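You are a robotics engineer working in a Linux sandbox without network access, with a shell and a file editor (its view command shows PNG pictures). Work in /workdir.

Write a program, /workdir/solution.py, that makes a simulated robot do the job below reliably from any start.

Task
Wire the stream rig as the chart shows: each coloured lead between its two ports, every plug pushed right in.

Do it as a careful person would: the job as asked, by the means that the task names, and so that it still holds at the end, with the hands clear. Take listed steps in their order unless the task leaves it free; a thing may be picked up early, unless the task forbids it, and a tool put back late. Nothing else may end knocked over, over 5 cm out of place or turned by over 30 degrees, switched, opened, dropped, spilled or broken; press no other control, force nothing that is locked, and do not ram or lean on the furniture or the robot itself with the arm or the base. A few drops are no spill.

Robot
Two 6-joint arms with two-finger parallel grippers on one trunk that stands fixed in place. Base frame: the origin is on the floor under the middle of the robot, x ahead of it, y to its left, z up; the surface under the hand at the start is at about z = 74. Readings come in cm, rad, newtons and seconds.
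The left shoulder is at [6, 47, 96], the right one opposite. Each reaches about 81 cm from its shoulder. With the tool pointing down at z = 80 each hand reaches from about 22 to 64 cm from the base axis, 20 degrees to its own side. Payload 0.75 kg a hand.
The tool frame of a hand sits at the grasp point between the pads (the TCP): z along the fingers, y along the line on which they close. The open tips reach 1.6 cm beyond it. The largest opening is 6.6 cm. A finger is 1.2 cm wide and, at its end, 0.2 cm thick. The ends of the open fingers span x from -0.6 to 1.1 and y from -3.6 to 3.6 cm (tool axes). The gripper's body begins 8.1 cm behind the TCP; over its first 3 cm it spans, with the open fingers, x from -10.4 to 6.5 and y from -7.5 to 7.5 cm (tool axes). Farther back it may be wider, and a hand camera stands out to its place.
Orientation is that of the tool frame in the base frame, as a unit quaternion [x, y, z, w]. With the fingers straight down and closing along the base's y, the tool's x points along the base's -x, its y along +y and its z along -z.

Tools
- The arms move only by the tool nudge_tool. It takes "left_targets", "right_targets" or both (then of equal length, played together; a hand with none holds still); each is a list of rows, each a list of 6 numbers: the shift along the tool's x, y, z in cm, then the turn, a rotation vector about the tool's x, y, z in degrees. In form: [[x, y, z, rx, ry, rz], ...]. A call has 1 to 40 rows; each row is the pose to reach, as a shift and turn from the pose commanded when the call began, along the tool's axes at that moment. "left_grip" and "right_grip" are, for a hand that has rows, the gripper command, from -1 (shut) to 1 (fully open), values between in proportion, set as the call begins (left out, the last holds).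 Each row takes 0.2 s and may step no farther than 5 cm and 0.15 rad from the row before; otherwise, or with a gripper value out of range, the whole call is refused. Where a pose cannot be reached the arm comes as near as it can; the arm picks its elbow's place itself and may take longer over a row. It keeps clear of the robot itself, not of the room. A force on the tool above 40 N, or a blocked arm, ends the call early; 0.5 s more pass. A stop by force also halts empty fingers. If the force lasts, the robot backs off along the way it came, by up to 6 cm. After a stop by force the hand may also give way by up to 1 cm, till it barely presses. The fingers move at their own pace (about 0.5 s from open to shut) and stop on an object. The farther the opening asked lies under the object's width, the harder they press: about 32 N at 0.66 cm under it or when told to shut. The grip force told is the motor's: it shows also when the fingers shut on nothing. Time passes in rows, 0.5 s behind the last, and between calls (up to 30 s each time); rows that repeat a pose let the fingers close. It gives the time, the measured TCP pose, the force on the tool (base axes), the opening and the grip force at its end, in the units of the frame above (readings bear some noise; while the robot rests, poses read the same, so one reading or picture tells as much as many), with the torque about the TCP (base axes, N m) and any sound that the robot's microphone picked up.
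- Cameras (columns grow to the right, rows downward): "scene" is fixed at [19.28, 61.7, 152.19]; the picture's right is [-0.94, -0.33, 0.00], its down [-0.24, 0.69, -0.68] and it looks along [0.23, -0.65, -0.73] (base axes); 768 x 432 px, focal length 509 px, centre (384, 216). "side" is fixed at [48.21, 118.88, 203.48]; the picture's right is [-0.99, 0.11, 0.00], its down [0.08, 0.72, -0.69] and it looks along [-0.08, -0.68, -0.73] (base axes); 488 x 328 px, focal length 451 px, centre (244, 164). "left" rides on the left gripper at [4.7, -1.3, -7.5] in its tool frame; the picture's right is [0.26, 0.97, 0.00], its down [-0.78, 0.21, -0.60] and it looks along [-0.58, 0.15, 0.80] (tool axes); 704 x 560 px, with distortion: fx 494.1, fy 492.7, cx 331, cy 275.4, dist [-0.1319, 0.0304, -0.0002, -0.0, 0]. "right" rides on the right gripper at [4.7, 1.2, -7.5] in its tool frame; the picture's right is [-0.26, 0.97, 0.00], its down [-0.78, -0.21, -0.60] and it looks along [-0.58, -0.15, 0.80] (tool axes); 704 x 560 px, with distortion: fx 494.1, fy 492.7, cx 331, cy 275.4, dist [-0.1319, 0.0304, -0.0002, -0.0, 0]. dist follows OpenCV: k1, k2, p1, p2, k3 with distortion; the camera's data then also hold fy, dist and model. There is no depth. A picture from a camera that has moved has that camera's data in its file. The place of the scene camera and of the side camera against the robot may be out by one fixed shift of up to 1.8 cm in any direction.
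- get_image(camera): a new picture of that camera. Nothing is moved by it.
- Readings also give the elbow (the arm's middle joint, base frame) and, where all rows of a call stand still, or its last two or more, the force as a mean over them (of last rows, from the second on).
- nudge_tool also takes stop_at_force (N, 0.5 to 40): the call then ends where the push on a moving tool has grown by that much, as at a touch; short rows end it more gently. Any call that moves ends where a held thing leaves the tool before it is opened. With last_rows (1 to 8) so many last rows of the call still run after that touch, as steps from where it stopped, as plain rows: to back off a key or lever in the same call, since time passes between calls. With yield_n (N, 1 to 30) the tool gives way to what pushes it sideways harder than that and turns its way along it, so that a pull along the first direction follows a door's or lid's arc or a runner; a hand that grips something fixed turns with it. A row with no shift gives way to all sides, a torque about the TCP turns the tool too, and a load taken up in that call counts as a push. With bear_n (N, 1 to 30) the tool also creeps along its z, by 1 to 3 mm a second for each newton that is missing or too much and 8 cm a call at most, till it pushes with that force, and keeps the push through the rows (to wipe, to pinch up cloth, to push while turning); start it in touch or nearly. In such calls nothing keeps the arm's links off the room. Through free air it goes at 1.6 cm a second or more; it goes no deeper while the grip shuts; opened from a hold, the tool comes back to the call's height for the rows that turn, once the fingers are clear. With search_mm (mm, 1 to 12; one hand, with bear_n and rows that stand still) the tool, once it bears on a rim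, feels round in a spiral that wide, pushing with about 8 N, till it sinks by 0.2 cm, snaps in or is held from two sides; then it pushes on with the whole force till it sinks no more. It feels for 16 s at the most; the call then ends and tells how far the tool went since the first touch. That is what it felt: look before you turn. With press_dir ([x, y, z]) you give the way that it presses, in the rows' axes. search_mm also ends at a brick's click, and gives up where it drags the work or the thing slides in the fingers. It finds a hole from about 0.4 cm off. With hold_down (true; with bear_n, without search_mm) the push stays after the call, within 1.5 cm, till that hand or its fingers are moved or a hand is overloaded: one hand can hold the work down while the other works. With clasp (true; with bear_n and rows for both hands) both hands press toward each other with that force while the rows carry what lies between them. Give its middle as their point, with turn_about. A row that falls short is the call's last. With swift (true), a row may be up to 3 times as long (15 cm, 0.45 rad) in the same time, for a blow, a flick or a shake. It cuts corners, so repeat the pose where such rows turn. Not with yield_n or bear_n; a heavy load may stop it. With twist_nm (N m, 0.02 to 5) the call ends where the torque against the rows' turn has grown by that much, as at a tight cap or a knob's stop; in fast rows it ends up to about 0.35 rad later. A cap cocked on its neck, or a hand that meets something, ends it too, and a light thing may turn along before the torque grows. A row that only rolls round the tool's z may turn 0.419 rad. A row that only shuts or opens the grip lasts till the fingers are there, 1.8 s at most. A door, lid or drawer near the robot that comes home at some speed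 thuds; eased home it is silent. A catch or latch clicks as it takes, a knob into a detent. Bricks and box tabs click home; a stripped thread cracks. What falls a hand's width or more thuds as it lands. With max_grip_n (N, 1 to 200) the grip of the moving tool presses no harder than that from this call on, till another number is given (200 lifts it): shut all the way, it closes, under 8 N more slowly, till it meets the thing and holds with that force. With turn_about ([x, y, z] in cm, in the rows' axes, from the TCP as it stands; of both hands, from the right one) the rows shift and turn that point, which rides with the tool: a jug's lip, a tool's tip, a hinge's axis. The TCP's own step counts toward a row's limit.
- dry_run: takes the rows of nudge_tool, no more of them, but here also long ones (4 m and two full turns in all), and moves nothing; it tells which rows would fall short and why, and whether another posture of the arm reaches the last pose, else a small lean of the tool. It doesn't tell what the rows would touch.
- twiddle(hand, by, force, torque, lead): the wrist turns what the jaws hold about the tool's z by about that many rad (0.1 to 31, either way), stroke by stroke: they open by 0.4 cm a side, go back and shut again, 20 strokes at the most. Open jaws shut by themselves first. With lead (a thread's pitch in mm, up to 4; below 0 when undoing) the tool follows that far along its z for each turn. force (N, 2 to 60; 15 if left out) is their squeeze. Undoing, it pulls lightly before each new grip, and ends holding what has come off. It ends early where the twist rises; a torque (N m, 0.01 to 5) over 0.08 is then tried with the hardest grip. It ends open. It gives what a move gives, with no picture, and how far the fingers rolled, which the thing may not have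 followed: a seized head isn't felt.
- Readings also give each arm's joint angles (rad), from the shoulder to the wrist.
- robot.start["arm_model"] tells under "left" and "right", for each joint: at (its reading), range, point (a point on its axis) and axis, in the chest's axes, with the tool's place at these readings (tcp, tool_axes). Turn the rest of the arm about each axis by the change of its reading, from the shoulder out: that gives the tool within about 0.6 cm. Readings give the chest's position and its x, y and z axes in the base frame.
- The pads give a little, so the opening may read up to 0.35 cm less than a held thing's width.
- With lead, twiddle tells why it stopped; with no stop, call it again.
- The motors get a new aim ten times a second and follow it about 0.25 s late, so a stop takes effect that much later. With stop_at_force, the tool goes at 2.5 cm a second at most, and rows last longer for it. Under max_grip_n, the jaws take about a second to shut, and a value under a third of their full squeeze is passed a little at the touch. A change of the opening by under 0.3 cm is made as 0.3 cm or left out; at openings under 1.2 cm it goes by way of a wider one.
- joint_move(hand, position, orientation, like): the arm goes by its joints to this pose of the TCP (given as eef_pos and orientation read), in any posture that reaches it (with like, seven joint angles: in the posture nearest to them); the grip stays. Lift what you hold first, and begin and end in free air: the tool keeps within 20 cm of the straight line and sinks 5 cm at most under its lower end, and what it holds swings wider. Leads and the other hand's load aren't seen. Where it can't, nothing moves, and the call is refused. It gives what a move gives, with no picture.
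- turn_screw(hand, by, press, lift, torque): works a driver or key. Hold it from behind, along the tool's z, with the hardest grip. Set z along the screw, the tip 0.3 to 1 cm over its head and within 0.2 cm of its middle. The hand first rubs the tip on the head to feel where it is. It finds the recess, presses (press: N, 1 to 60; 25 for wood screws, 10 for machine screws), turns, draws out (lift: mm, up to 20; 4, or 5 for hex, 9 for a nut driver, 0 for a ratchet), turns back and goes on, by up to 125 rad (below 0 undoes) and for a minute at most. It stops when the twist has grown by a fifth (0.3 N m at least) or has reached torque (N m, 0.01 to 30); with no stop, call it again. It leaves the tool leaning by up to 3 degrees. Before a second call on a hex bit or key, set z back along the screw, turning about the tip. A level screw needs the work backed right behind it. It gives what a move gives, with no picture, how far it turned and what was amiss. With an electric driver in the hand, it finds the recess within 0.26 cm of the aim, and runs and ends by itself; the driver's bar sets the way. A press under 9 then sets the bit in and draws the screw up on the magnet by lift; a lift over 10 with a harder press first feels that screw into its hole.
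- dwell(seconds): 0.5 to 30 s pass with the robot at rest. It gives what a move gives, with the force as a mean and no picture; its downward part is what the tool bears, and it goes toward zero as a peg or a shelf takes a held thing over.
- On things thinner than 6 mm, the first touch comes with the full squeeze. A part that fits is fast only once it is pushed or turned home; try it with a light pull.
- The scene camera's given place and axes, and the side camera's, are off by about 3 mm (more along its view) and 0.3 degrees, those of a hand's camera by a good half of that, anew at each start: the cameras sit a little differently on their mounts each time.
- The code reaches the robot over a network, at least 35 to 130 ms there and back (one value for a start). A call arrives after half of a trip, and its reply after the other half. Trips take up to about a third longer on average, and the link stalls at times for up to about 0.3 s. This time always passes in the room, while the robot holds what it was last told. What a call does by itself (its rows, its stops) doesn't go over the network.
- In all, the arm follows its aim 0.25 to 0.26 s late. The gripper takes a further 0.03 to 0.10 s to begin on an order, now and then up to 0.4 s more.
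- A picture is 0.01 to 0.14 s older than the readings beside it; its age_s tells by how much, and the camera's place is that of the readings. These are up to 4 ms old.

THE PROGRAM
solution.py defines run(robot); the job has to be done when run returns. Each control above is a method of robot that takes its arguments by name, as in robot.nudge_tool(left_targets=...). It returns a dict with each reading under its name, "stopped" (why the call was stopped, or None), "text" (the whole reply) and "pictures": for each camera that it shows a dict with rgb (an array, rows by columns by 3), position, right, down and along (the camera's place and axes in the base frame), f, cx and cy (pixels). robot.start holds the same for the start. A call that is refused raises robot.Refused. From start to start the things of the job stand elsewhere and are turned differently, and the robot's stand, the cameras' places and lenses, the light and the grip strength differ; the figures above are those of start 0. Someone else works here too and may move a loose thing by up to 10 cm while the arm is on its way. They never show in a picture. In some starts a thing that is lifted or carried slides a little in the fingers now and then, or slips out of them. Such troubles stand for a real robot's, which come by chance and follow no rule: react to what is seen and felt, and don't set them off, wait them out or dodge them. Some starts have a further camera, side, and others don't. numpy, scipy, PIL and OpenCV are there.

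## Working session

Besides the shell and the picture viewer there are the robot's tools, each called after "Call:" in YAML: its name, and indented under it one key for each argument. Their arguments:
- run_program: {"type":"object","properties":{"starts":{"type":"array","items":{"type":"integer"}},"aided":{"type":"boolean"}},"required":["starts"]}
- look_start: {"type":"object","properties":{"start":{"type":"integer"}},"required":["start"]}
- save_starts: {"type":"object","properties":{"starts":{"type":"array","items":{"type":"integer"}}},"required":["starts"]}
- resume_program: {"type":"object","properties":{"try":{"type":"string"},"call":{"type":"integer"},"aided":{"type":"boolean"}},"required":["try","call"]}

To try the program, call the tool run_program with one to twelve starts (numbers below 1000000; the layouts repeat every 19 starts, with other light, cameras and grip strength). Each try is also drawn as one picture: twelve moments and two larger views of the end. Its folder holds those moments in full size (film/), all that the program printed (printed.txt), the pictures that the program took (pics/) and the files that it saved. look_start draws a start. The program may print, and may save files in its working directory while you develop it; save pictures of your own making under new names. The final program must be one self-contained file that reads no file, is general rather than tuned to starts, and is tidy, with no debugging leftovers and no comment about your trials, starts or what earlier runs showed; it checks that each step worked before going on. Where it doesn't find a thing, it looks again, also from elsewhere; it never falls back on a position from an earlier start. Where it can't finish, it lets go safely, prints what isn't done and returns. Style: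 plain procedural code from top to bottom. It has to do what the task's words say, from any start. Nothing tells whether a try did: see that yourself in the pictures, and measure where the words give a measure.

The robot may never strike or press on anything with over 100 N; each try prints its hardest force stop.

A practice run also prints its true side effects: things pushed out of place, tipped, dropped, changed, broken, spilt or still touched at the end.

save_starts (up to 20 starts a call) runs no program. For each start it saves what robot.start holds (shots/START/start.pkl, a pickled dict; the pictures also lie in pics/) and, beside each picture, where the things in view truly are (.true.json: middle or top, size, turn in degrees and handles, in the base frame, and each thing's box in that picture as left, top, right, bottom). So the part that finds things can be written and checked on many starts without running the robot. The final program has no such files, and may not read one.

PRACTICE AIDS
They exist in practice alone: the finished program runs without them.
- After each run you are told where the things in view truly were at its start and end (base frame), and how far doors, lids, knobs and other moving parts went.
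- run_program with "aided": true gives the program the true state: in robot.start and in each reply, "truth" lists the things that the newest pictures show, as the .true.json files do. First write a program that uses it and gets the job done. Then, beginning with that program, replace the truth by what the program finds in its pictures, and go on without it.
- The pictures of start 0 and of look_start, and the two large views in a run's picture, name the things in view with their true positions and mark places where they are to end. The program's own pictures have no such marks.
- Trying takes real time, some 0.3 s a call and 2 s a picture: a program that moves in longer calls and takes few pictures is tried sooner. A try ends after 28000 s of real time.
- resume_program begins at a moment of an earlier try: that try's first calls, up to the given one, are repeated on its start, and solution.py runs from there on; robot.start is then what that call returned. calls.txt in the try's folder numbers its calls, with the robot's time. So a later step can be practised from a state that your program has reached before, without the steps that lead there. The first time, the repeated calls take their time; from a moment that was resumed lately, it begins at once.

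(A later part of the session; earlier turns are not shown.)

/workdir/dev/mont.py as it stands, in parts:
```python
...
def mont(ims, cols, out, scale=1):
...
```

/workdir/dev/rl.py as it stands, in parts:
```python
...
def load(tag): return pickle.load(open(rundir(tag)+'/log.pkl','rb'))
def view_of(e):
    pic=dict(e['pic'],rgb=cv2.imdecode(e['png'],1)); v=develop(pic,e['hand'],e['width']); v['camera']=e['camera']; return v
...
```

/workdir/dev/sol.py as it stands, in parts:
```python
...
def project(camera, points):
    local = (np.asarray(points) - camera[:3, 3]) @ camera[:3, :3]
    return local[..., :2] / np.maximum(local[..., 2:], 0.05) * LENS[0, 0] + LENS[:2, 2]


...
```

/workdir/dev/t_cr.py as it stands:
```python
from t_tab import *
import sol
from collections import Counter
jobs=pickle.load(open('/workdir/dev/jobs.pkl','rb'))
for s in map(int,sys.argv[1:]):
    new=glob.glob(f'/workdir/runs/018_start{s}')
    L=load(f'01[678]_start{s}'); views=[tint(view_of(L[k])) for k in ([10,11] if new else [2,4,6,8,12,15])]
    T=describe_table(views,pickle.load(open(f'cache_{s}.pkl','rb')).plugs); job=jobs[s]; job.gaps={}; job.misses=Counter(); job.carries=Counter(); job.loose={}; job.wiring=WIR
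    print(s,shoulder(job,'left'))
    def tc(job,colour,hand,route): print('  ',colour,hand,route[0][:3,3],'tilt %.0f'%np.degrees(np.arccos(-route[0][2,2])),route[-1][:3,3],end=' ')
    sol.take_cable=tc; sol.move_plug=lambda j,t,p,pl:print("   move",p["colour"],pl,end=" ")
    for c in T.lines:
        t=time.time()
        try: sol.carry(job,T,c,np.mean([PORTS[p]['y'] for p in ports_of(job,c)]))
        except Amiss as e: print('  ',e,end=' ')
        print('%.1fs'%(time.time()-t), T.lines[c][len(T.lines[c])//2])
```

```bash
cd /workdir/dev; nproc; python3 t_cr.py 1 13 3 2>&1 | cut -c1-150; seq 0 18 | xargs -P2 -n1 python3 t_pl.py | sort -n | cut -c1-220
```

```text
2
1 [-42.78  54.99  21.99]
   red left [-20.09  27.21   1.6 ] tilt 0 [-26.     9.95   2.6 ] 0.0s [-20.06  27.25]
   orange right [-25.51 -27.01   1.56] tilt 25 [-25.76 -27.28   2.56] 0.0s [-26.26 -25.65]
   yellow right [-23.77 -19.31   1.61] tilt 15 [-25.89   6.76   2.61] 0.1s [-24.61 -18.14]
   green right [-20.69 -32.34   1.61] tilt 15 [-25.99 -20.59   2.61] 0.1s [-20.75 -32.59]
   blue left [-21.79  38.52   1.61] tilt 15 [-26.02  24.54   2.61] 0.0s [-21.66  38.75]
   purple right [-25.43  -5.94   1.56] tilt 25 [-25.8   -8.15   2.56] 0.0s [-26.23  -4.59]
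   black left [-24.04   8.92   1.7 ] tilt 42 [-25.82  28.4    2.7 ] 0.1s [-24.3    7.72]
13 [-42.87  54.75  22.  ]
   red left [-26.03  22.46   1.7 ] tilt 42 [-25.79  10.59   2.7 ] 0.0s [-26.61  21.39]
   orange right [-26.41 -28.51   1.61] tilt 15 [-25.75 -27.03   2.61] 0.0s [-28.44 -26.55]
   yellow right [-23.07  -8.74   1.6 ] tilt 0 [-25.98   7.05   2.6 ] 0.0s [-23.31  -9.34]
   green right [-24.16 -36.4    1.77] tilt 30 [-25.85 -21.26   2.77] 0.0s [-24.4  -35.39]
   blue left [-20.34  33.11   1.6 ] tilt 0 [-26.    24.75   2.6 ] 0.0s [-20.36  33.16]
   purple right [-22.96 -10.45   1.6 ] tilt 0 [-25.99  -7.85   2.6 ] 0.0s [-23.4   -9.97]
   black left [-19.57   7.22   1.6 ] tilt 0 [-26.01  27.75   2.6 ] 0.0s [-19.57   7.27]
3 [-42.9   50.33  21.99]
   red left [-22.02  20.49   1.6 ] tilt 0 [-26.     9.95   2.6 ] 0.0s [-22.01  20.54]
   orange right [-25.25 -14.44   1.61] tilt 15 [-25.84 -26.74   2.61] 0.1s [-26.11 -15.54]
   yellow right [-21.34   1.28   1.74] tilt 15 [-25.98   6.82   2.74] 0.1s [-21.28   1.45]
   green right [-26.18 -27.52   1.61] tilt 15 [-25.75 -20.77   2.61] 0.0s [-28.38 -29.5 ]
   blue left [-20.11  43.14   1.56] tilt 25 [-26.02  24.39   2.56] 0.1s [-19.9   43.49]
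   purple right [-19.07   6.89   1.74] tilt 15 [-25.92  -7.96   2.74] 0.1s [-19.23   8.26]
   black left [-26.5   15.52   1.56] tilt 25 [-25.68  28.05   2.56] 0.0s [-27.98  13.41]
0 (53,2) 1.3s cost 14.0  B23 R12 K12 P-1 Y-11 O-21 G-31 R<P K<R K<P | Y>-39 P>-7 Pr Pl R>-4 K>7 Bl Br K>27 Kl Kr R>3 Rr Rl Y>6 Yr Yl O>4 Gl Gr O>-27 Ol Or
1 (49,-8) 1.2s cost 11.6  B32 R19 K9 P-2 Y-11 O-24 G-35 | K>34 Y>7 G>-13 Or Ol Gr Gl Pr Pl Yl Yr R>10 Rr Rl K>4 Bl Br K>27 Kr Kl
2 (54,-8) 1.1s cost 12.8  B34 R22 K9 P-3 Y-13 O-23 G-32 P<Y | K>15 Y>6 G>-13 Or Ol Gr Gl Pr Pl K>-34 Yl Yr R>10 Rr Rl Bl Br K>19 Kl Kr
3 (49,-3) 1.1s cost 15.1  B35 R20 K10 P5 Y-6 O-21 G-33 K<P | Ol Or Gl Gr Y>-34 P>0 Pr Pl R>1 Kl Kr B>18 Br Bl Rr Rl Y>7 Yl Yr
4 (54,2) 1.1s cost 14.3  B22 R20 K9 P-3 Y-4 O-22 G-35 R<B Y<P | K>36 B>7 R>18 Kr Kl P>-12 B>31 Y>-1 Yl Yr Pl Pr O>-4 Gl Gr O>-27 Rl Rr Ol Or Br Bl
5 (53,1) 1.0s cost 13.2  B33 R22 K11 P-0 Y-9 O-21 G-31 K<P | R>18 Y>-39 Pr Pl K>-10 Rl Rr Y>7 Yr Yl Bl Br Ol Or K>27 Gl Gr Kr Kl
6 (49,7) 1.2s cost 12.0  R22 B19 K9 P-2 Y-11 O-21 G-38 B<R P<Y | K>34 R>7 Kr Kl Br Bl Y>36 Pr Pl G>-4 Or Ol G>-27 Rl Rr Gl Gr Y>7 Yl Yr
7 (54,-4) 0.9s cost 13.7  B30 R19 K10 P-2 Y-9 O-22 G-35 Y<P | P>39 Y>1 G>-13 Ol Or K>-34 Yl Yr Gr Gl P>-4 Pr Pl R>10 Rr Rl Bl Br K>4 K>28 Kr Kl
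8 (49,-3) 1.1s cost 14.9  B30 R17 K9 P7 Y-10 O-21 G-37 P<K | Y>-3 G>-13 Ol Or Gr Gl R>-27 Bl Br K>25 Kl Kr P>24 Yl Yr P>-4 R>10 Pr Pl Rr Rl
9 (49,-8) 1.1s cost 16.3  B33 R22 K10 P-1 Y-11 O-23 G-33 K<P | R>18 Ol Or Y>-19 Pr Pl K>-6 Rl Rr Bl Br Y>7 Yl Yr K>27 Kr Kl Gl Gr
10 (53,-3) 1.1s cost 13.4  B31 R19 K8 P8 Y-4 O-24 G-38 K<P | Y>-1 G>-13 Or Ol Gr Gl P>-34 K>-25 Yl Yr P>-4 Pr Pl R>10 Rr Rl Bl Br K>4 K>27 Kr Kl
11 (54,-3) 1.1s cost 16.5  B34 R23 K12 P1 Y-9 O-15 G-32 Y<O B<R | G>-24 Gr Gl Or Ol K>-34 Y>12 Pr Pl Yr Yl R>10 Rr Rl Bl Br K>4 K>28 Kr Kl
12 (54,2) 1.2s cost 10.6  B36 R22 K10 P0 Y-11 O-20 G-25 K<R | Y>-34 Pr Pl R>3 K>21 Kl Kr Rr Rl Y>7 O>-33 Gr Gl Ol Or Yr Yl Br Bl
13 (49,-8) 1.2s cost 12.8  B36 R18 K10 P-1 Y-13 O-22 G-36 Y<P | B>37 P>-1 K>28 Y>9 Pr Pl G>-12 Or Ol Gr Gl Yr Yl Rl Rr Kl Kr Br Bl
14 (53,3) 1.0s cost 11.0  B32 R19 K11 P-0 Y-9 O-22 G-31 | O>-39 Gl Gr Ol Or Y>-27 Pr Pl K>-4 R>6 Bl Br K>22 Kl Kr Rr Rl Y>6 Yr Yl
15 (49,-8) 1.1s cost 15.6  B22 R20 K11 P-2 Y-12 O-22 G-35 | K>36 R>7 B>18 Kr Kl Bl Br G>16 Ol Or Y>-34 Pr Pl G>-25 Rl Rr Y>7 Yl Yr Gl Gr
16 (54,2) 0.7s cost 12.5  B29 R19 K10 P-2 Y-12 O-21 G-30 | B>39 K>28 Y>7 Pr Pl Yl Yr Kr Kl O>-4 Gl Gr O>-27 Rl Rr B>25 Br Bl Ol Or
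17 (54,2) 1.0s cost 14.7  B36 R23 K12 P3 Y-11 O-24 G-33 | K>34 Y>13 G>-13 Or Ol Gr Gl Pr Pl Yr Yl R>10 Rr Rl K>4 B>30 Bl Br K>28 Kr Kl
18 (54,1) 0.7s cost 14.2  B35 R21 K10 P0 Y-10 O-23 G-36 R<K | B>39 K>30 Y>16 G>-13 Or Ol Gr Gl P>-7 Pr Pl Y>7 Yr Yl R>10 Kr Kl Rr Rl B>25 Br Bl
```

Call:
run_program:
  starts: [19,21,23,24,20,22,31,32]

```text
start 19: the program crashed; ended at 760 s after 488 calls; force stops 1, the hardest at 40 N; side effects: none; picture: runs/027_start19/film.png
truly, at the start (base frame, cm): blue lead middle [37.8, 27.3, 74.3]; blue plug middle [48.5, 27.7, 74.7], turned -102.0 degrees; blue plug middle [47.5, 22.6, 74.7], turned -102.0 degrees; red lead middle [40.6, 9.6, 74.4]; red plug middle [48.3, 16.6, 74.5], turned -61.0 degrees; red plug middle [50.5, 11.9, 74.5], turned -60.0 degrees; black lead middle [33.3, 8.4, 74.6]; black plug middle [40.7, 15.9, 74.6], turned -58.0 degrees; black plug middle [42.4, 11.4, 74.7], turned -51.0 degrees; purple lead middle [34.3, 6.1, 74.5]; purple plug middle [43.9, 2.6, 74.6], turned -126.0 degrees; purple plug middle [41.9, -1.0, 74.6], turned -119.0 degrees; yellow lead middle [39.6, -10.1, 74.3]; yellow plug middle [49.6, -6.9, 74.7], turned -86.0 degrees; yellow plug middle [49.9, -12.1, 74.7], turned -86.0 degrees; orange lead middle [36.6, -17.0, 74.3]
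truly, at the end (base frame, cm): blue lead middle [43.8, 26.9, 76.1]; blue plug middle [52.6, 37.2, 78.0], turned -90.0 degrees; blue plug middle [52.6, 16.4, 78.0], turned -90.0 degrees; red lead middle [41.5, -1.8, 75.1]; red plug middle [49.3, 3.5, 74.8], turned 138.0 degrees; red plug middle [50.9, 0.0, 74.5], turned 88.0 degrees; black lead middle [28.6, -2.9, 70.3]; black plug middle [25.9, -3.2, 56.1], turned -14.0 degrees; black plug middle [41.9, -0.8, 75.4], turned -89.0 degrees; purple lead middle [42.1, -4.4, 76.5]; purple plug middle [52.0, -2.8, 77.9], turned -89.0 degrees; purple plug middle [51.9, -8.4, 78.1], turned -101.0 degrees; yellow lead middle [34.3, -9.8, 74.3]; yellow plug middle [44.0, -7.9, 74.7], turned -96.0 degrees; yellow plug middle [44.7, -12.0, 74.7], turned -89.0 degrees; orange lead middle [43.3, -24.8, 76.6]
real 772s cpu 67s pics 82 rss 324
Traceback (most recent call last):
  File "solution.py", line 1660, in _run
    try: _main(robot)
         ~~~~~^^^^^^^
  File "solution.py", line 1579, in run
    done = next_step(job)
  File "solution.py", line 1545, in next_step
    carry(job, table, plug["colour"], y)
    ~~~~~^^^^^^^^^^^^^^^^^^^^^^^^^^^^^^^
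  File "solution.py", line 1602, in g
    r = f(*a, **k)
  File "solution.py", line 1457, in carry
    _, hand, route = choose_pinch(job, table, colour, line, stations, lambda k, grasp: carry_route(line, k, grasp, goal))
                     ~~~~~~~~~~~~^^^^^^^^^^^^^^^^^^^^^^^^^^^^^^^^^^^^^^^^^^^^^^^^^^^^^^^^^^^^^^^^^^^^^^^^^^^^^^^^^^^^^^^^
  File "solution.py", line 1402, in choose_pinch
    route = route_from(k, lying("JACK", *line[k], course(line, k) + yaw) @ hold("JACK", tilt, 0))
  File "solution.py", line 1457, in <lambda>
    _, hand, route = choose_pinch(job, table, colour, line, stations, lambda k, grasp: carry_route(line, k, grasp, goal))
                                                                                       ~~~~~~~~~~~^^^^^^^^^^^^^^^^^^^^^^
  File "solution.py", line 1439, in carry_route
    ahead, hang = line[[half - 60, half + 60]].mean(0) - line[half], CELL * max(k, len(line) - k) - 1.7
                  ~~~~^^^^^^^^^^^^^^^^^^^^^^^^
IndexError: index 85 is out of bounds for axis 0 with size 51

start 21: the program ran to its end; ended at 3127 s after 2021 calls; force stops 0; side effects: none; picture: runs/027_start21/film.png
truly, at the start (base frame, cm): blue lead middle [34.4, 26.9, 74.3]; blue plug middle [45.0, 28.6, 74.7], turned -95.0 degrees; blue plug middle [44.6, 23.4, 74.7], turned -95.0 degrees; red lead middle [39.9, 16.7, 74.3]; red plug middle [50.3, 16.5, 74.5], turned -106.0 degrees; red plug middle [48.9, 11.5, 74.5], turned -106.0 degrees; black lead middle [39.3, 3.2, 74.3]; black plug middle [49.5, 3.5, 74.6], turned -103.0 degrees; black plug middle [48.4, -1.6, 74.6], turned -103.0 degrees; purple lead middle [33.9, -11.0, 74.3]; purple plug middle [44.1, -7.9, 74.5], turned -84.0 degrees; purple plug middle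 [43.9, -13.6, 74.8], turned -90.0 degrees; yellow lead middle [40.5, -16.6, 74.4]; yellow plug middle [50.7, -18.8, 74.7], turned -117.0 degrees; yellow plug middle [48.4, -23.4, 74.7], turned -117.0 degrees; orange lead middle [35.6, -32.0, 74.3]
truly, at the end (base frame, cm): blue lead middle [43.8, 16.8, 76.1]; blue plug middle [52.6, 27.2, 78.0], turned -89.0 degrees; blue plug middle [52.6, 6.4, 78.0], turned -91.0 degrees; red lead middle [43.9, 1.5, 77.0]; red plug middle [52.2, 12.4, 78.0], turned -89.0 degrees; red plug middle [52.2, -8.4, 78.2], turned -90.0 degrees; black lead middle [42.5, 19.8, 76.4]; black plug middle [52.2, 22.8, 78.0], turned -90.0 degrees; black plug middle [52.2, 16.8, 78.0], turned -90.0 degrees; purple lead middle [25.1, -15.9, 67.6]; purple plug middle [37.0, -14.7, 74.8], turned 173.0 degrees; purple plug middle [24.1, -15.5, 51.4], turned -158.0 degrees; yellow lead middle [42.7, -0.6, 76.2]; yellow plug middle [52.6, 2.0, 78.0], turned -90.0 degrees; yellow plug middle [52.6, -4.0, 78.0], turned -90.0 degrees; orange lead middle [43.3, -35.0, 76.4]
Not done: MINI PC USB 2, INTERFACE USB (last trouble: the red plug is out of reach).
real 2947s cpu 479s pics 728 rss 455

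start 23: the program ran to its end; ended at 890 s after 649 calls; force stops 0; side effects: none; picture: runs/027_start23/film.png
truly, at the start (base frame, cm): blue lead middle [39.7, 26.8, 74.5]; blue plug middle [47.6, 26.3, 74.7], turned -75.0 degrees; blue plug middle [48.9, 21.3, 74.7], turned -75.0 degrees; red lead middle [31.1, 28.1, 74.3]; red plug middle [40.8, 24.6, 74.5], turned -125.0 degrees; red plug middle [37.9, 20.3, 74.5], turned -125.0 degrees; black lead middle [35.6, 8.4, 74.3]; black plug middle [44.3, 13.8, 74.6], turned -73.0 degrees; black plug middle [45.8, 8.8, 74.6], turned -73.0 degrees; purple lead middle [34.4, 0.5, 74.4]; purple plug middle [44.8, 2.0, 74.5], turned -95.0 degrees; purple plug middle [44.1, -3.2, 74.6], turned -96.0 degrees; yellow lead middle [41.4, -2.0, 74.3]; yellow plug middle [51.6, 0.4, 74.7], turned -91.0 degrees; yellow plug middle [51.5, -4.8, 74.7], turned -91.0 degrees; orange lead middle [39.2, -18.9, 74.3]
truly, at the end (base frame, cm): blue lead middle [44.5, 28.1, 77.1]; blue plug middle [52.6, 37.2, 78.0], turned -90.0 degrees; blue plug middle [52.6, 16.4, 78.0], turned -90.0 degrees; red lead middle [43.8, 12.0, 76.7]; red plug middle [52.2, 22.4, 78.0], turned -90.0 degrees; red plug middle [52.2, 1.6, 78.0], turned -90.0 degrees; black lead middle [42.6, 29.9, 76.1]; black plug middle [52.2, 32.8, 78.0], turned -90.0 degrees; black plug middle [52.2, 26.8, 78.0], turned -90.0 degrees; purple lead middle [46.2, -10.0, 79.5]; purple plug middle [52.2, -2.8, 78.0], turned -89.0 degrees; purple plug middle [52.2, -8.8, 78.0], turned -89.0 degrees; yellow lead middle [42.7, 9.0, 76.1]; yellow plug middle [52.6, 12.0, 78.0], turned -90.0 degrees; yellow plug middle [52.6, 6.0, 78.0], turned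 -90.0 degrees; orange lead middle [43.3, -24.8, 76.5]
Every plug was seen to be home in its port.
real 921s cpu 77s pics 106 rss 285

start 24: the program ran to its end; ended at 1072 s after 793 calls; force stops 0; side effects: none; picture: runs/027_start24/film.png
truly, at the start (base frame, cm): blue lead middle [41.1, 30.8, 74.3]; blue plug middle [49.5, 37.4, 74.7], turned -66.0 degrees; blue plug middle [51.6, 32.6, 74.7], turned -66.0 degrees; red lead middle [37.6, 22.8, 74.3]; red plug middle [47.2, 26.8, 74.5], turned -82.0 degrees; red plug middle [47.8, 21.6, 74.5], turned -83.0 degrees; black lead middle [41.2, 10.0, 74.4]; black plug middle [50.6, 15.6, 74.6], turned -70.0 degrees; black plug middle [50.7, 10.3, 74.6], turned -68.0 degrees; purple lead middle [38.9, 3.4, 74.5]; purple plug middle [49.2, 4.2, 74.5], turned -101.0 degrees; purple plug middle [48.5, -1.0, 74.5], turned -99.0 degrees; yellow lead middle [38.0, -7.1, 74.3]; yellow plug middle [48.2, -4.6, 74.7], turned -91.0 degrees; yellow plug middle [48.1, -9.8, 74.7], turned -91.0 degrees; orange lead middle [29.2, -21.2, 74.3]
truly, at the end (base frame, cm): blue lead middle [43.7, 27.0, 76.2]; blue plug middle [52.6, 37.2, 77.9], turned -89.0 degrees; blue plug middle [52.5, 16.5, 78.0], turned -93.0 degrees; red lead middle [43.7, 12.1, 76.8]; red plug middle [52.2, 22.4, 78.0], turned -89.0 degrees; red plug middle [52.2, 1.6, 77.9], turned -90.0 degrees; black lead middle [42.5, 29.7, 76.4]; black plug middle [52.2, 32.8, 78.0], turned -90.0 degrees; black plug middle [52.2, 26.8, 78.0], turned -90.0 degrees; purple lead middle [43.8, -3.3, 77.5]; purple plug middle [52.2, -2.8, 78.0], turned 90.0 degrees; purple plug middle [52.2, -8.8, 78.0], turned 89.0 degrees; yellow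 lead middle [42.7, 9.3, 76.1]; yellow plug middle [52.6, 12.0, 78.0], turned -90.0 degrees; yellow plug middle [52.6, 6.0, 78.0], turned -91.0 degrees; orange lead middle [43.3, -24.7, 76.3]
Every plug was seen to be home in its port.
real 1125s cpu 102s pics 144 rss 317

start 20: the program ran to its end; ended at 933 s after 688 calls; force stops 0; side effects: none; picture: runs/027_start20/film.png
truly, at the start (base frame, cm): blue lead middle [33.5, 28.0, 74.3]; blue plug middle [44.0, 26.2, 74.7], turned -114.0 degrees; blue plug middle [41.9, 21.4, 74.7], turned -114.0 degrees; red lead middle [34.5, 16.2, 74.3]; red plug middle [44.5, 13.5, 74.5], turned -120.0 degrees; red plug middle [41.9, 8.9, 74.5], turned -120.0 degrees; black lead middle [30.7, 0.0, 74.3]; black plug middle [40.4, 3.3, 74.6], turned -86.0 degrees; black plug middle [40.8, -1.9, 74.6], turned -86.0 degrees; purple lead middle [29.0, -11.3, 74.3]; purple plug middle [38.5, -7.2, 74.5], turned -81.0 degrees; purple plug middle [39.3, -12.3, 74.5], turned -81.0 degrees; yellow lead middle [30.2, -23.5, 74.3]; yellow plug middle [38.7, -17.5, 74.7], turned -67.0 degrees; yellow plug middle [40.1, -21.1, 74.7], turned -63.0 degrees; orange lead middle [28.7, -33.1, 74.7]
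truly, at the end (base frame, cm): blue lead middle [38.7, 16.8, 76.6]; blue plug middle [47.6, 27.2, 78.0], turned -90.0 degrees; blue plug middle [47.6, 6.4, 77.9], turned -90.0 degrees; red lead middle [38.8, 2.0, 76.5]; red plug middle [47.2, 12.4, 77.9], turned -89.0 degrees; red plug middle [47.2, -8.4, 78.0], turned -91.0 degrees; black lead middle [37.4, 19.9, 76.7]; black plug middle [47.2, 22.8, 78.0], turned -90.0 degrees; black plug middle [47.2, 16.8, 78.0], turned -90.0 degrees; purple lead middle [37.3, -15.8, 76.1]; purple plug middle [47.2, -12.8, 77.9], turned -90.0 degrees; purple plug middle [47.2, -18.8, 78.0], turned -90.0 degrees; yellow lead middle [37.7, -0.8, 75.9]; yellow plug middle [47.6, 2.0, 77.9], turned -90.0 degrees; yellow plug middle [47.6, -4.0, 78.0], turned -90.0 degrees; orange lead middle [39.3, -34.2, 77.3]
Every plug was seen to be home in its port.
real 944s cpu 79s pics 115 rss 315

start 22: the program ran to its end; ended at 1166 s after 873 calls; force stops 0; side effects: none; picture: runs/027_start22/film.png
truly, at the start (base frame, cm): blue lead middle [34.9, 37.3, 74.3]; blue plug middle [45.3, 34.6, 74.7], turned -118.0 degrees; blue plug middle [42.8, 30.0, 74.7], turned -118.0 degrees; red lead middle [33.3, 17.5, 74.3]; red plug middle [43.5, 19.4, 74.5], turned -94.0 degrees; red plug middle [43.1, 14.2, 74.5], turned -94.0 degrees; black lead middle [26.1, 9.2, 74.4]; black plug middle [36.5, 10.1, 74.6], turned -100.0 degrees; black plug middle [35.1, 4.1, 74.7], turned -105.0 degrees; purple lead middle [36.1, 3.9, 74.3]; purple plug middle [46.5, 4.3, 74.5], turned -102.0 degrees; purple plug middle [45.4, -0.8, 74.5], turned -102.0 degrees; yellow lead middle [33.6, -4.3, 74.3]; yellow plug middle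 [43.8, -6.4, 74.7], turned -116.0 degrees; yellow plug middle [41.6, -11.1, 74.7], turned -116.0 degrees; orange lead middle [28.6, -20.6, 74.3]
truly, at the end (base frame, cm): blue lead middle [38.6, 21.6, 76.5]; blue plug middle [47.5, 32.1, 78.0], turned -88.0 degrees; blue plug middle [47.6, 11.4, 78.0], turned -90.0 degrees; red lead middle [38.9, 7.0, 76.2]; red plug middle [47.2, 17.4, 78.0], turned -89.0 degrees; red plug middle [47.2, -3.4, 77.9], turned -91.0 degrees; black lead middle [37.4, 25.0, 77.5]; black plug middle [47.2, 27.8, 78.1], turned -90.0 degrees; black plug middle [47.2, 21.8, 78.0], turned -90.0 degrees; purple lead middle [37.3, -10.9, 76.2]; purple plug middle [47.2, -7.8, 78.0], turned -90.0 degrees; purple plug middle [47.2, -13.8, 78.0], turned -90.0 degrees; yellow lead middle [37.7, 4.3, 76.1]; yellow plug middle [47.6, 7.0, 78.0], turned -90.0 degrees; yellow plug middle [47.6, 1.0, 78.0], turned -90.0 degrees; orange lead middle [38.3, -29.8, 76.3]
Every plug was seen to be home in its port.
real 1161s cpu 102s pics 150 rss 313

start 31: the program ran to its end; ended at 3005 s after 1722 calls; force stops 0; side effects: none; picture: runs/027_start31/film.png
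truly, at the start (base frame, cm): blue lead middle [35.1, 38.5, 74.3]; blue plug middle [45.6, 40.7, 74.7], turned -92.0 degrees; blue plug middle [45.4, 35.5, 74.7], turned -92.0 degrees; red lead middle [36.7, 22.5, 74.4]; red plug middle [46.2, 27.0, 74.5], turned -79.0 degrees; red plug middle [46.9, 21.9, 74.5], turned -78.0 degrees; black lead middle [38.8, 16.1, 74.4]; black plug middle [48.8, 14.6, 74.6], turned -113.0 degrees; black plug middle [47.2, 10.3, 74.6], turned -112.0 degrees; purple lead middle [34.9, -0.3, 74.3]; purple plug middle [44.1, 4.5, 74.5], turned -77.0 degrees; purple plug middle [45.3, -0.6, 74.5], turned -77.0 degrees; yellow lead middle [36.4, -8.2, 74.3]; yellow plug middle [46.7, -6.5, 74.7], turned -95.0 degrees; yellow plug middle [46.2, -11.7, 74.7], turned -95.0 degrees; orange lead middle [38.8, -16.0, 74.3]
truly, at the end (base frame, cm): blue lead middle [43.6, 26.9, 76.7]; blue plug middle [52.6, 37.2, 78.0], turned -89.0 degrees; blue plug middle [52.6, 16.4, 78.0], turned -90.0 degrees; red lead middle [36.6, 4.4, 75.9]; red plug middle [52.0, 1.4, 77.8], turned 95.0 degrees; red plug middle [22.6, 5.6, 71.5], turned 122.0 degrees; black lead middle [42.5, 29.8, 76.2]; black plug middle [52.2, 32.8, 78.0], turned -90.0 degrees; black plug middle [52.2, 26.8, 78.0], turned -90.0 degrees; purple lead middle [42.3, -5.8, 76.2]; purple plug middle [52.2, -2.8, 78.0], turned -90.0 degrees; purple plug middle [52.2, -8.8, 78.0], turned -90.0 degrees; yellow lead middle [42.7, 9.0, 76.3]; yellow plug middle [52.6, 12.0, 78.0], turned -90.0 degrees; yellow plug middle [52.6, 6.0, 78.0], turned -90.0 degrees; orange lead middle [43.3, -24.9, 76.5]
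Not done: CAPTURE USB (last trouble: the red plug is not where it was seen).
real 2572s cpu 380s pics 622 rss 480

start 32: the program ran to its end; ended at 888 s after 673 calls; force stops 1, the hardest at 40 N; side effects: none; picture: runs/027_start32/film.png
truly, at the start (base frame, cm): blue lead middle [35.2, 26.7, 74.3]; blue plug middle [45.0, 31.0, 74.7], turned -80.0 degrees; blue plug middle [45.9, 25.9, 74.7], turned -80.0 degrees; red lead middle [28.5, 12.1, 74.3]; red plug middle [38.9, 12.5, 74.5], turned -103.0 degrees; red plug middle [37.7, 7.4, 74.5], turned -103.0 degrees; black lead middle [35.2, 0.5, 74.3]; black plug middle [44.4, 5.0, 74.6], turned -79.0 degrees; black plug middle [45.4, -0.1, 74.6], turned -79.0 degrees; purple lead middle [31.2, -14.6, 74.5]; purple plug middle [38.8, -7.4, 74.5], turned -59.0 degrees; purple plug middle [40.9, -11.6, 74.6], turned -57.0 degrees; yellow lead middle [31.9, -18.8, 74.3]; yellow plug middle [42.6, -17.7, 74.7], turned -96.0 degrees; yellow plug middle [41.0, -24.0, 74.7], turned -104.0 degrees; orange lead middle [25.5, -32.7, 74.3]
truly, at the end (base frame, cm): blue lead middle [38.7, 16.7, 76.5]; blue plug middle [47.6, 27.2, 78.0], turned -90.0 degrees; blue plug middle [47.6, 6.4, 78.0], turned -90.0 degrees; red lead middle [38.8, 2.1, 76.7]; red plug middle [47.2, 12.4, 77.9], turned -89.0 degrees; red plug middle [47.2, -8.4, 78.1], turned -91.0 degrees; black lead middle [37.5, 19.8, 76.4]; black plug middle [47.2, 22.8, 78.0], turned -90.0 degrees; black plug middle [47.2, 16.8, 78.0], turned -90.0 degrees; purple lead middle [37.4, -15.9, 76.1]; purple plug middle [47.2, -12.8, 77.9], turned -90.0 degrees; purple plug middle [47.2, -18.8, 78.0], turned -90.0 degrees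; yellow lead middle [37.7, -1.1, 76.0]; yellow plug middle [47.6, 1.9, 77.9], turned -88.0 degrees; yellow plug middle [47.6, -4.0, 78.0], turned -90.0 degrees; orange lead middle [38.2, -35.0, 76.5]
Every plug was seen to be home in its port.
real 881s cpu 84s pics 114 rss 310
```

```bash
cd /workdir/dev; for s in 19 21 23 24; do N=80 python3 sm.py 027_start$s | cut -c1-130; done
```

```text
#### 027_start19
37s yellow -21,-13>38 #0 K<P,P<K,P<R,R<K,R<P l
80s blue -23,27>-10 #1 P<K,P<R,R<K,R<P l
121s blue -26,-10>28 #2 K<P,P<K,P<R,R<K,R<P l
163s orange -23,-18>-9 #3 K<P,P<K,P<R,R<K,R<P r
194s Gl(-17.5,-28.6,-30;0.97) #4 K<P,P<K,P<R,R<K,R<P r20 +
239s Gr(-18.2,-30.5,-91;0.98) #5 K<P,P<K,P<R,R<K,R<P r15 +
280s orange -26,-9>-27 #6 K<P,P<K,P<R,R<K,R<P r
320s Ol(-10.3,-23.0,2;0.99) #7 K<P,G<O,P<K,P<R,R<K,R<P r15 +
363s Or(-10.5,-31.7,-45;0.96) #8 K<P,G<O,P<K,P<R,R<K,R<P r15 +
405s Pr(-11.9,-2.9,-29;0.98) #9 K<P,G<O,P<K,P<R,R<K,R<P r20 - - +
475s Pl(-6.1,3.8,23;0.98) #10 K<P,G<O,P<K,P<R,R<K,R<P r40 - +
533s black -19,-8>-10 #11 K<P,G<O,P<K,P<R,R<K,R<P l lack[black] g0 g0
614s red -18,-7>12 #12 G<O,P<R,R<P l [67:stop 4 (left ] far9
642s yellow -26,37>-12 #13 G<O,P<K,P<R,R<K,R<P l far9
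685s Bl(-9.5,33.2,7;0.98) #14 G<O,P<K,P<R,R<K,R<P l10 + far9
721s Br(-7.1,25.8,-31;0.98) #15 G<O,P<K,P<R,R<K,R<P l10 + far9
759s black -15,-4>22 #16 G<O,P<K,P<R,R<K,R<P
#### 027_start21
37s green -27,-34>-14 #0 P<Y,Y<P r
76s black -21,13>-33 #1 P<Y,Y<G,Y<P r
110s red -20,26>8 #2 P<Y,Y<G,Y<P l
140s Bl(-8.9,36.7,-3;0.99) #3 P<Y,Y<G,Y<P l10 +
176s Br(-4.1,28.9,-14;0.99) #4 P<Y,Y<G,Y<P l15 - +
227s Rl(-9.3,10.0,-1;0.99) #5 P<Y,Y<G,Y<P l20 - +
282s Rr(-9.4,3.7,-55;0.99) #6 B<R,P<Y,Y<G,Y<P r10 - +
338s black -26,-32>6 #7 B<R,P<Y,Y<G,Y<P r
378s black -26,6>27 #8 B<R,P<Y,R<K,Y<G,Y<P l
410s Kr(-10.1,23.3,-1;0.96) #9 B<K,B<R,P<R,P<Y,Y<G,Y<P l15 +
451s Kl(-6.9,31.7,29;0.96) #10 B<K,B<R,P<Y,R<P,Y<G,Y<P l15 +
486s Or(-8.3,-25.3,7;0.98) #11 B<K,B<R,P<Y,R<P,Y<G,Y<P r10 +
525s Ol(-8.7,-21.4,47;0.97) #12 B<K,B<R,P<Y,Y<G,Y<P r10 +
564s green -26,-13>-27 #13 B<K,B<R,P<Y,Y<G,Y<P r
601s yellow -19,-6>8 #14 B<K,B<R,O<G,P<Y,Y<P r
640s purple -27,-4>-9 #15 B<K,B<R,O<G,P<R,R<Y r lack[purple] g0 g0
706s Gl(-10.3,-27.1,-12;0.62) #16 B<K,B<R,O<G,R<Y r10 + lack[purple] g0 g0
774s Gr(-10.5,-29.9,-52;0.62) #17 B<K,B<R,O<G,R<Y r15 + lack[purple] g0 g0
840s Yl(-10.4,9.4,-8;0.62) #18 B<K,B<R,O<G,R<Y l35 - + lack[purple] g0 g0
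928s Yr(-9.9,6.3,6;0.62) #19 B<K,B<R,O<G,R<Y r30 [123:grip] lack[purple] g0 g0
976s Yr(-6.7,1.1,-46;0.62) #20 B<K,B<R,O<G,R<Y ov 134 0.0,0.0 0.0 l35 put-8.5,4.0,-22 lack[purple] g0 g0
1033s Yr(-6.8,2.0,-42;0.62) #21 B<K,B<R,O<G,R<Y r25 <pop> - + g0 far7 lack[purple] g0 g0
1132s Rr(-4.5,1.9,-27;0.62) #22 B<K,B<R,O<G,R<Y [162:is out of reach] lack[purple] g0 g0
1171s Rr(-4.4,1.9,-30;0.62) #23 B<K,B<R,O<G,R<Y DRAG l lack[purple] g0 g0
1214s Rr(-11.3,5.5,-28;0.62) #24 B<K,B<R,O<G,R<Y DRAG l lack[purple] g0 g0
1269s Rr(-9.8,18.0,43;0.83) #25 B<K,B<R,O<G,R<B ov 193 -0.1,0.0 3.0 r45 - + lack[purple] g0 g0
#### 027_start23
35s black -24,4>36 #0 R<B,Y<P l
73s purple -26,-1>-12 #1 R<B,Y<P r
111s Yl(-2.3,-1.6,-1;0.99) #2 R<B l40 +
150s Yr(-7.0,-1.9,-40;0.98) #3 R<B l20 - +
205s blue -18,29>-4 #4 R<B l
245s red -28,30>10 #5 l
274s Kr(-9.8,33.7,1;0.97) #6 Y<R l10 +
307s Kl(-9.4,39.5,53;0.94) #7 Y<R l15 +
341s orange -21,-20>-24 #8 Y<R r
369s blue -26,-8>32 #9 Y<R l
406s Pl(-9.2,-10.1,0;0.98) #10 K<B,Y<R r30 - +
457s Pr(-9.8,-17.3,-45;0.98) #11 K<B,Y<R ov 53 0.0,0.0 0.0 r15 +
498s green -29,-37>-4 #12 K<B,Y<R r
539s Rr(-10.8,7.0,4;0.99) #13 K<B,Y<R l35 - +
593s Rl(-10.3,12.8,30;0.98) #14 K<B l15 +
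630s Ol(-10.9,-19.9,1;0.98) #15 K<B,R<Y,Y<R r15 +
670s Or(-7.6,-29.3,-35;0.98) #16 K<B,Y<R r15 +
711s Br(-9.4,26.9,25;0.98) #17 K<B,Y<R ov 82 0.0,0.0 0.0 l15 +
750s Bl(-11.3,35.7,103;0.97) #18 B<K,R<B,R<Y,Y<R l15 +
784s Gr(-13.8,-13.9,-11;0.89) #19 K<B,R<B,Y<R ov 92 0.0,0.0 0.0 r15 +
825s Gl(-10.4,-13.5,61;0.97) #20 K<B,G<P,O<G,R<B,R<Y,Y<R r15 +
#### 027_start24
47s Ol(-15.8,-18.0,18;0.62) #0 K<P,P<K r10 +
89s Or(-5.0,-27.3,-23;0.98) #1 K<P,P<K r15 +
125s Gl(-15.6,-28.8,-3;0.78) #2 K<P,G<O,P<K ov 27 -0.5,-0.8 5.3 r0 +
168s Gr(-16.8,-31.2,-87;0.98) #3 K<P,P<K r15 +
208s yellow -22,-9>-27 #4 K<P,O<G,P<K r
245s Pr(-5.2,-3.1,-10;0.99) #5 K<P,G<Y,O<Y,P<K r35 - +
297s Pl(-2.9,2.7,21;0.98) #6 K<P,G<Y,O<Y,P<K r40 +
337s black -13,-5>-4 #7 K<P,G<Y,O<Y,P<K l <pop> far8 g0 far9 g0
379s yellow -26,-25>8 #8 K<P,G<Y,O<Y,P<K r
416s Yl(-9.1,9.2,-6;0.99) #9 K<P,O<G,P<K l15 +
453s Yr(-5.6,1.5,-26;0.98) #10 K<P,O<G,P<K l20 +
495s red -23,20>9 #11 K<P,O<G,P<K l
531s Bl(-4.4,35.4,25;0.98) #12 K<P,O<G,P<K,Y<R ov 71 0.0,0.0 0.0 l10 +
564s Br(-2.5,31.0,10;0.99) #13 K<P,O<G,P<K,Y<R l45 +
600s black -27,-4>26 #14 K<P,O<G,P<K,Y<R l
632s purple -14,9>-4 #15 B<K,O<G,R<P,Y<P,Y<R l [82:pinch]
650s Kr(-10.7,23.0,8;0.96) #16 B<K,O<G,R<P,Y<P,Y<R l15 +
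684s Kl(-7.7,31.8,31;0.94) #17 B<K,O<G,R<P,Y<P,Y<R l15 +
718s purple -15,9>-4 #18 B<K,O<G,R<P,Y<P,Y<R l
751s Pr(-9.9,-7.7,-35;0.98) #19 B<K,O<G,Y<R r15 - +
802s Pl(-12.8,-6.1,93;0.98) #20 B<K,O<G,Y<R r30 - +
858s Rr(-9.5,7.6,-17;0.96) #21 B<K,O<G,Y<R l45 [111:grip]
880s red -25,6>10 #22 B<K,O<G,Y<R l [113:stop 4 (left ]
904s Rl(-8.1,12.7,-36;0.98) #23 B<K,O<G,Y<R l15 +
938s Rr(-13.1,7.8,-48;0.96) #24 B<K,B<R,O<G,Y<R l15 put-11.5,-0.4,-23
960s Rr(-11.6,-0.3,-63;0.91) #25 B<K,B<R,O<G,Y<R l30 - - + gap5=0.25
1028s push_again 5 0.25142599262664156 #25 B<K,B<R,O<G,Y<R gap5=0.25 l15 -
```

```bash
cd /workdir/dev; cat tb.py t_un.py; N=30 python3 sm.py 027_start31 | cut -c1-130; LINES=1 RES=.1 python3 tb.py 027_start19:0 027_start21:0 027_start24:0 027_start31:0
```

```text
from t_tab import *
# usage: tb.py TAG:k ...   top-down mosaics of survey k
ims=[]; cache={}
for a in sys.argv[1:]:
    tag,ks=a.split(':')
    L=load(tag); T=pickle.load(open(rundir(tag)+'/tables.pkl','rb'))
    for k in ks.split(','):
        t=T[int(k)]; views=[view_of(L[i]) for i in t['pics']]; im,px=picture(views,float(os.environ.get('RES',.115)))
        if os.environ.get('LINES'):
            for c,line in t['lines'].items(): cv2.polylines(im,[np.int32([px(p) for p in line])],False,(255,255,255),1)
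        cv2.putText(im,tag[4:]+' #'+k,(3,im.shape[0]-6),0,.6,(0,255,255),2); ims.append(im)
mont(ims,2 if len(ims)>1 else 1,'/workdir/view/a.png',1)
from t_tab import *
# crossing margins on logged surveys: TAG:k ...
ims=[]
for a in sys.argv[1:]:
    tag,ks=a.split(':'); L=load(tag); T=pickle.load(open(rundir(tag)+'/tables.pkl','rb'))
    for k in ks.split(','):
        t=T[int(k)]; views=[tint(view_of(L[i])) for i in t['pics']]; im,px=picture(views,float(os.environ.get('RES',.115)))
        covers,seen=map_table(views,HUES); pl=t['plugs']; leads={pl[j]['colour']:follow_lead(covers,seen,pl[j:j+2]) for j in range(0,len(pl),2)}
        for c,(line,_) in leads.items():
            cv2.polylines(im,[np.int32([px(p) for p in line])],False,(255,255,255),1); cv2.circle(im,px(line[len(line)//2]),4,(255,255,0),1)
        print(tag,k,*[f"{a}/{b}:{np.round(crossings(leads[a],leads[b]),2)}" for a,b in itertools.combinations(leads,2) if crossings(leads[a],leads[b])])
        cv2.putText(im,tag[4:]+' #'+k,(3,im.shape[0]-6),0,.6,(0,255,255),2); ims.append(im)
mont(ims,2 if len(ims)>1 else 1,'/workdir/view/a.png',1)
#### 027_start31
35s orange -21,-17>-33 #0 K<R,R<K r
74s Gr(-20.7,-27.5,-8;0.98) #1 K<R,R<K r0 +
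113s Gl(-6.7,-17.5,31;0.96) #2 K<R,R<K r15 +
157s Ol(-10.2,-32.4,-13;0.98) #3 K<R,R<K r10 +
199s Or(-11.1,-35.5,-59;0.97) #4 K<R,G<O,R<K r15 +
237s yellow -24,-10>-34 #5 K<R,G<O,R<K r
276s black -21,16>30 #6 G<O,O<Y,R<K l
314s Pr(-8.4,-2.6,14;0.99) #7 G<O,O<Y r20 - +
366s Pl(-8.8,1.8,46;0.99) #8 G<O,O<Y r25 - +
422s Rr(-11.8,9.8,-79;0.99) #9 G<O,O<Y l45 - +
479s Rl(-20.0,13.9,-142;0.62) #10 G<O,O<Y [59:gone] lack[red] g0
529s yellow -26,-34>8 #11 G<O,O<Y r lack[red] g0
586s blue -26,37>18 #12 G<O l lack[red] g0
658s Kl(-9.8,31.0,-10;0.62) #13 G<O l10 + lack[red] g0
729s Kr(-3.2,25.6,-8;0.62) #14 G<O l10 + lack[red] g0
792s Bl(-9.4,21.8,-1;0.62) #15 G<O l10 + lack[red] g0
858s Br(-9.7,17.5,-47;0.62) #16 G<O l10 + lack[red] g0
930s Yl(-9.3,9.7,-0;0.62) #17 K<B,G<O l15 + lack[red] g0
992s Yr(-6.1,1.3,-26;0.62) #18 K<B,G<O l25 + gap7=0.4 lack[red] g0
```

View /workdir/view/a.png

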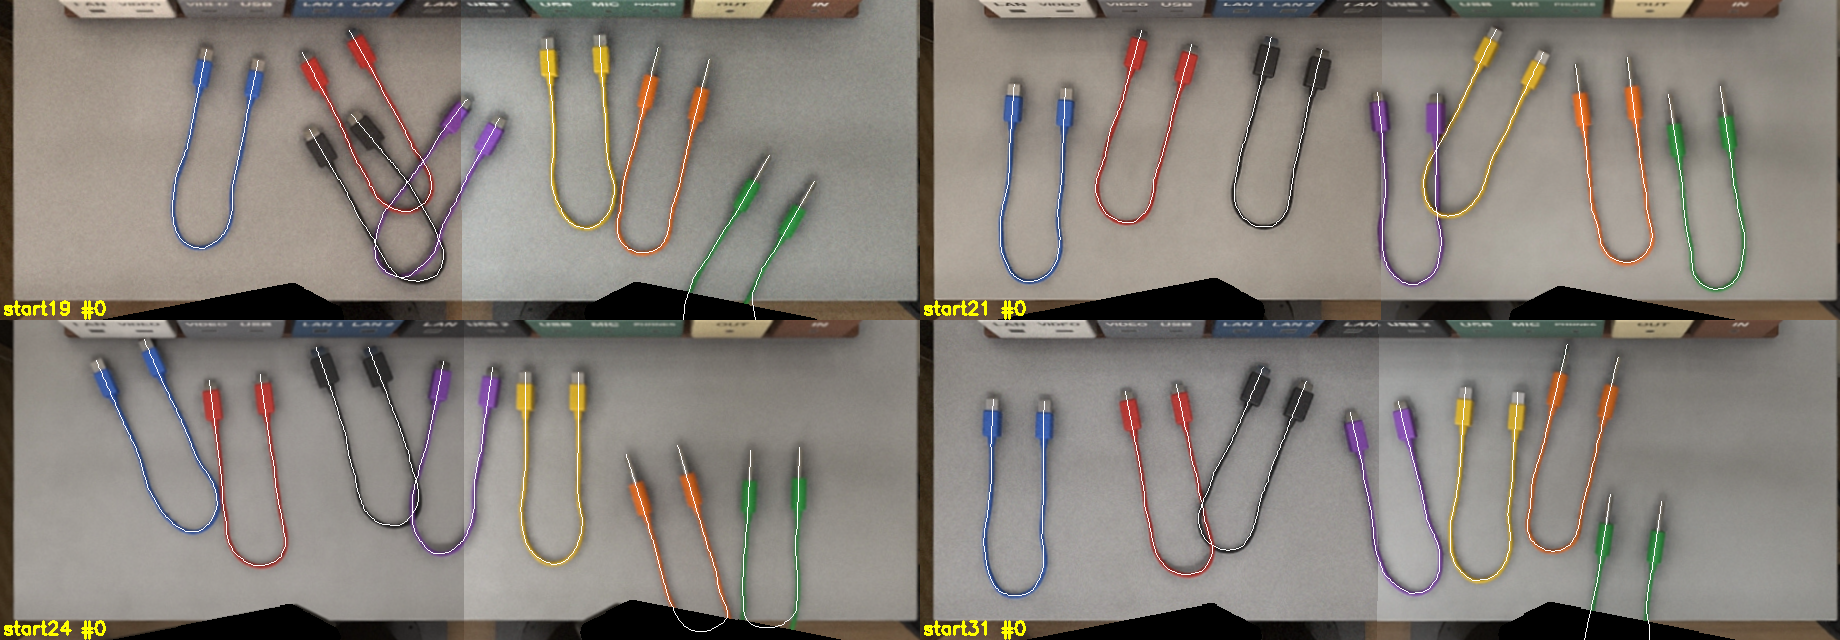

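```bash
cd /workdir/dev; cat t_tab.py; python3 t_un.py 027_start19:0,1,2,3 027_start21:0,1,2 027_start24:0,1,2 027_start31:0,1,2; python3 - <<'EOF'
from t_tab import *
for tag in ('027_start19',):
    L=load(tag)
    print([(k,e['tag'][-22:],e['hand'][0],e['camera'][:3,3].round(0).tolist()) for k,e in enumerate(L[:12])])
EOF
```

```text
from rl import *
import time,os,itertools
WIR='blue black black red blue yellow yellow red purple purple green orange green orange'.split()
BGR=dict(blue=(255,120,0),black=(0,0,0),red=(0,0,255),yellow=(0,255,255),purple=(255,0,200),green=(0,200,0),orange=(0,140,255))
def picture(views,res=.115):
    X,Y=np.meshgrid(np.arange(2,-30,-res),np.arange(46,-46,-res),indexing='ij'); P=np.dstack([X,Y,X*0+.45]); out=np.zeros(X.shape+(3,),np.float32); best=np.zeros(X.shape)
    for v in views:
        px=np.float32(project(v['camera'],P)); ray=P-v['camera'][:3,3]
        q=(sample(v['free'],px)>.99)*abs(ray[...,2])/np.linalg.norm(ray,axis=2)*((ray@v['camera'][:3,2])>1)
        im=cv2.remap(v['rgb'],px,None,cv2.INTER_LINEAR); im=im*150/np.percentile(im[q>0],70); m=q>best; out[m]=im[m]; best[m]=q[m]
    return np.uint8(np.clip(out[...,::-1],0,255)).copy(), lambda p:(int((46-p[1])/res),int((2-p[0])/res))
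if __name__=='__main__':
  ims=[]
  for s in sys.argv[1:]:
    new=glob.glob(f'/workdir/runs/018_start{s}')
    L=load(f'01[678]_start{s}'); views=[tint(view_of(L[k])) for k in ([10,11] if new else [2,4,6,8,12,15])]
    t=time.time(); covers,seen=map_table(views,HUES); im,px=picture(views); courses={}; txt=''
    for c in HUES:
        kind=PORTS[WIR.index(c)]['kind']; fits=[f for v in views for f in find_plugs(v,c,kind)]; ps=best_plugs(fits,3)
        txt+=f" {c[:3]} "+','.join('%.2f%s'%(p['worth'],'E'*int(abs(p['pose'][2,2])<.5)) for p in ps); ps=sorted(ps[:2],key=lambda p:-middle(p)[1])
        if len(ps)<2: continue
        courses[c]=follow_cable(covers,seen,[p|{'root':tail(p)[:2]} for p in ps]); txt+='/%.0f'%np.linalg.norm(np.diff(courses[c][0][2:-2],axis=0),axis=1).sum()
        cv2.polylines(im,[np.int32([px(p) for p in courses[c][0][1:-1]])],False,(255,255,255),1)
    links=''
    for a,b in itertools.combinations(courses,2):
        cs=crossings(courses[a],courses[b])
        for sg,top,real,at in cs:
            if real: cv2.circle(im,px(at),8,BGR[a if top else b],2)
        if any(c[2] for c in cs) or sum(c[0] for c in cs): links+=f" {a[:3]}-{b[:3]}:{sum(c[0] for c in cs)}"
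    print(s,'%.1fs'%(time.time()-t),txt,'|',links); cv2.putText(im,s,(3,20),0,.7,(0,255,255),2); ims.append(im)
  mont(ims,2,'/workdir/view/a.png',1)
027_start19 0 black/purple:[ 0.48  0.58 -0.3   0.32] black/red:[0.37] purple/red:[ 0.8  -0.94]
027_start19 1 black/purple:[ 0.39  0.47 -0.26  0.44] black/red:[0.34] purple/red:[ 0.85 -0.89]
027_start19 2 black/purple:[ 0.6   0.49 -0.2   0.28] black/red:[0.34] purple/red:[ 0.77 -0.89]
027_start19 3 black/purple:[ 0.42  0.56 -0.23  0.45] black/red:[0.37] purple/red:[ 0.83 -0.91]
027_start21 0 purple/yellow:[-0.85  0.94]
027_start21 1 green/yellow:[0.96] purple/yellow:[-0.84  0.76]
027_start21 2 green/yellow:[0.97] purple/yellow:[-0.4   0.92]
027_start24 0 black/purple:[-0.37  0.4 ]
027_start24 1 black/purple:[-0.37  0.5 ]
027_start24 2 black/purple:[-0.39  0.42] green/orange:[-0.92]
027_start31 0 black/red:[ 0.44 -0.35]
027_start31 1 black/red:[ 0.44 -0.31]
027_start31 2 black/red:[ 0.42 -0.31]
[(0, 'find_bearings/look', 'l', [-25.0, 10.0, 32.0]), (1, 'find_bearings/look', 'r', [-25.0, -12.0, 32.0]), (2, 'earings/view_from/look', 'l', [-23.0, 12.0, 36.0]), (3, 'earings/view_from/look', 'l', [-24.0, 6.0, 18.0]), (4, 'earings/view_from/look', 'l', [-23.0, 30.0, 37.0]), (5, 'earings/view_from/look', 'l', [-24.0, 9.0, 37.0]), (6, 'earings/view_from/look', 'r', [-23.0, -12.0, 36.0]), (7, 'earings/view_from/look', 'r', [-23.0, -6.0, 17.0]), (8, 'earings/view_from/look', 'r', [-23.0, -30.0, 36.0]), (9, 'earings/view_from/look', 'r', [-24.0, -8.0, 37.0]), (10, 'survey/look', 'l', [-13.0, 20.0, 52.0]), (11, 'survey/look', 'r', [-13.0, -21.0, 52.0])]
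```

```bash
cd /workdir/dev; python3 - <<'EOF'
from t_tab import *
L=load('027_start19'); ims=[]
for k in (2,10):
    v=view_of(L[k]); X,Y=np.meshgrid(np.arange(0,-28,-.035),np.arange(20,-8,-.035),indexing='ij'); P=np.dstack([X,Y,X*0+.45])
    im=cv2.remap(v['rgb'],np.float32(project(v['camera'],P)),None,cv2.INTER_CUBIC); im=np.uint8(np.clip(im*170/np.percentile(im,70),0,255))[...,::-1].copy(); ims.append(im)
mont(ims,2,'/workdir/view/a.png',1)
EOF
```

```text
(no output)
```

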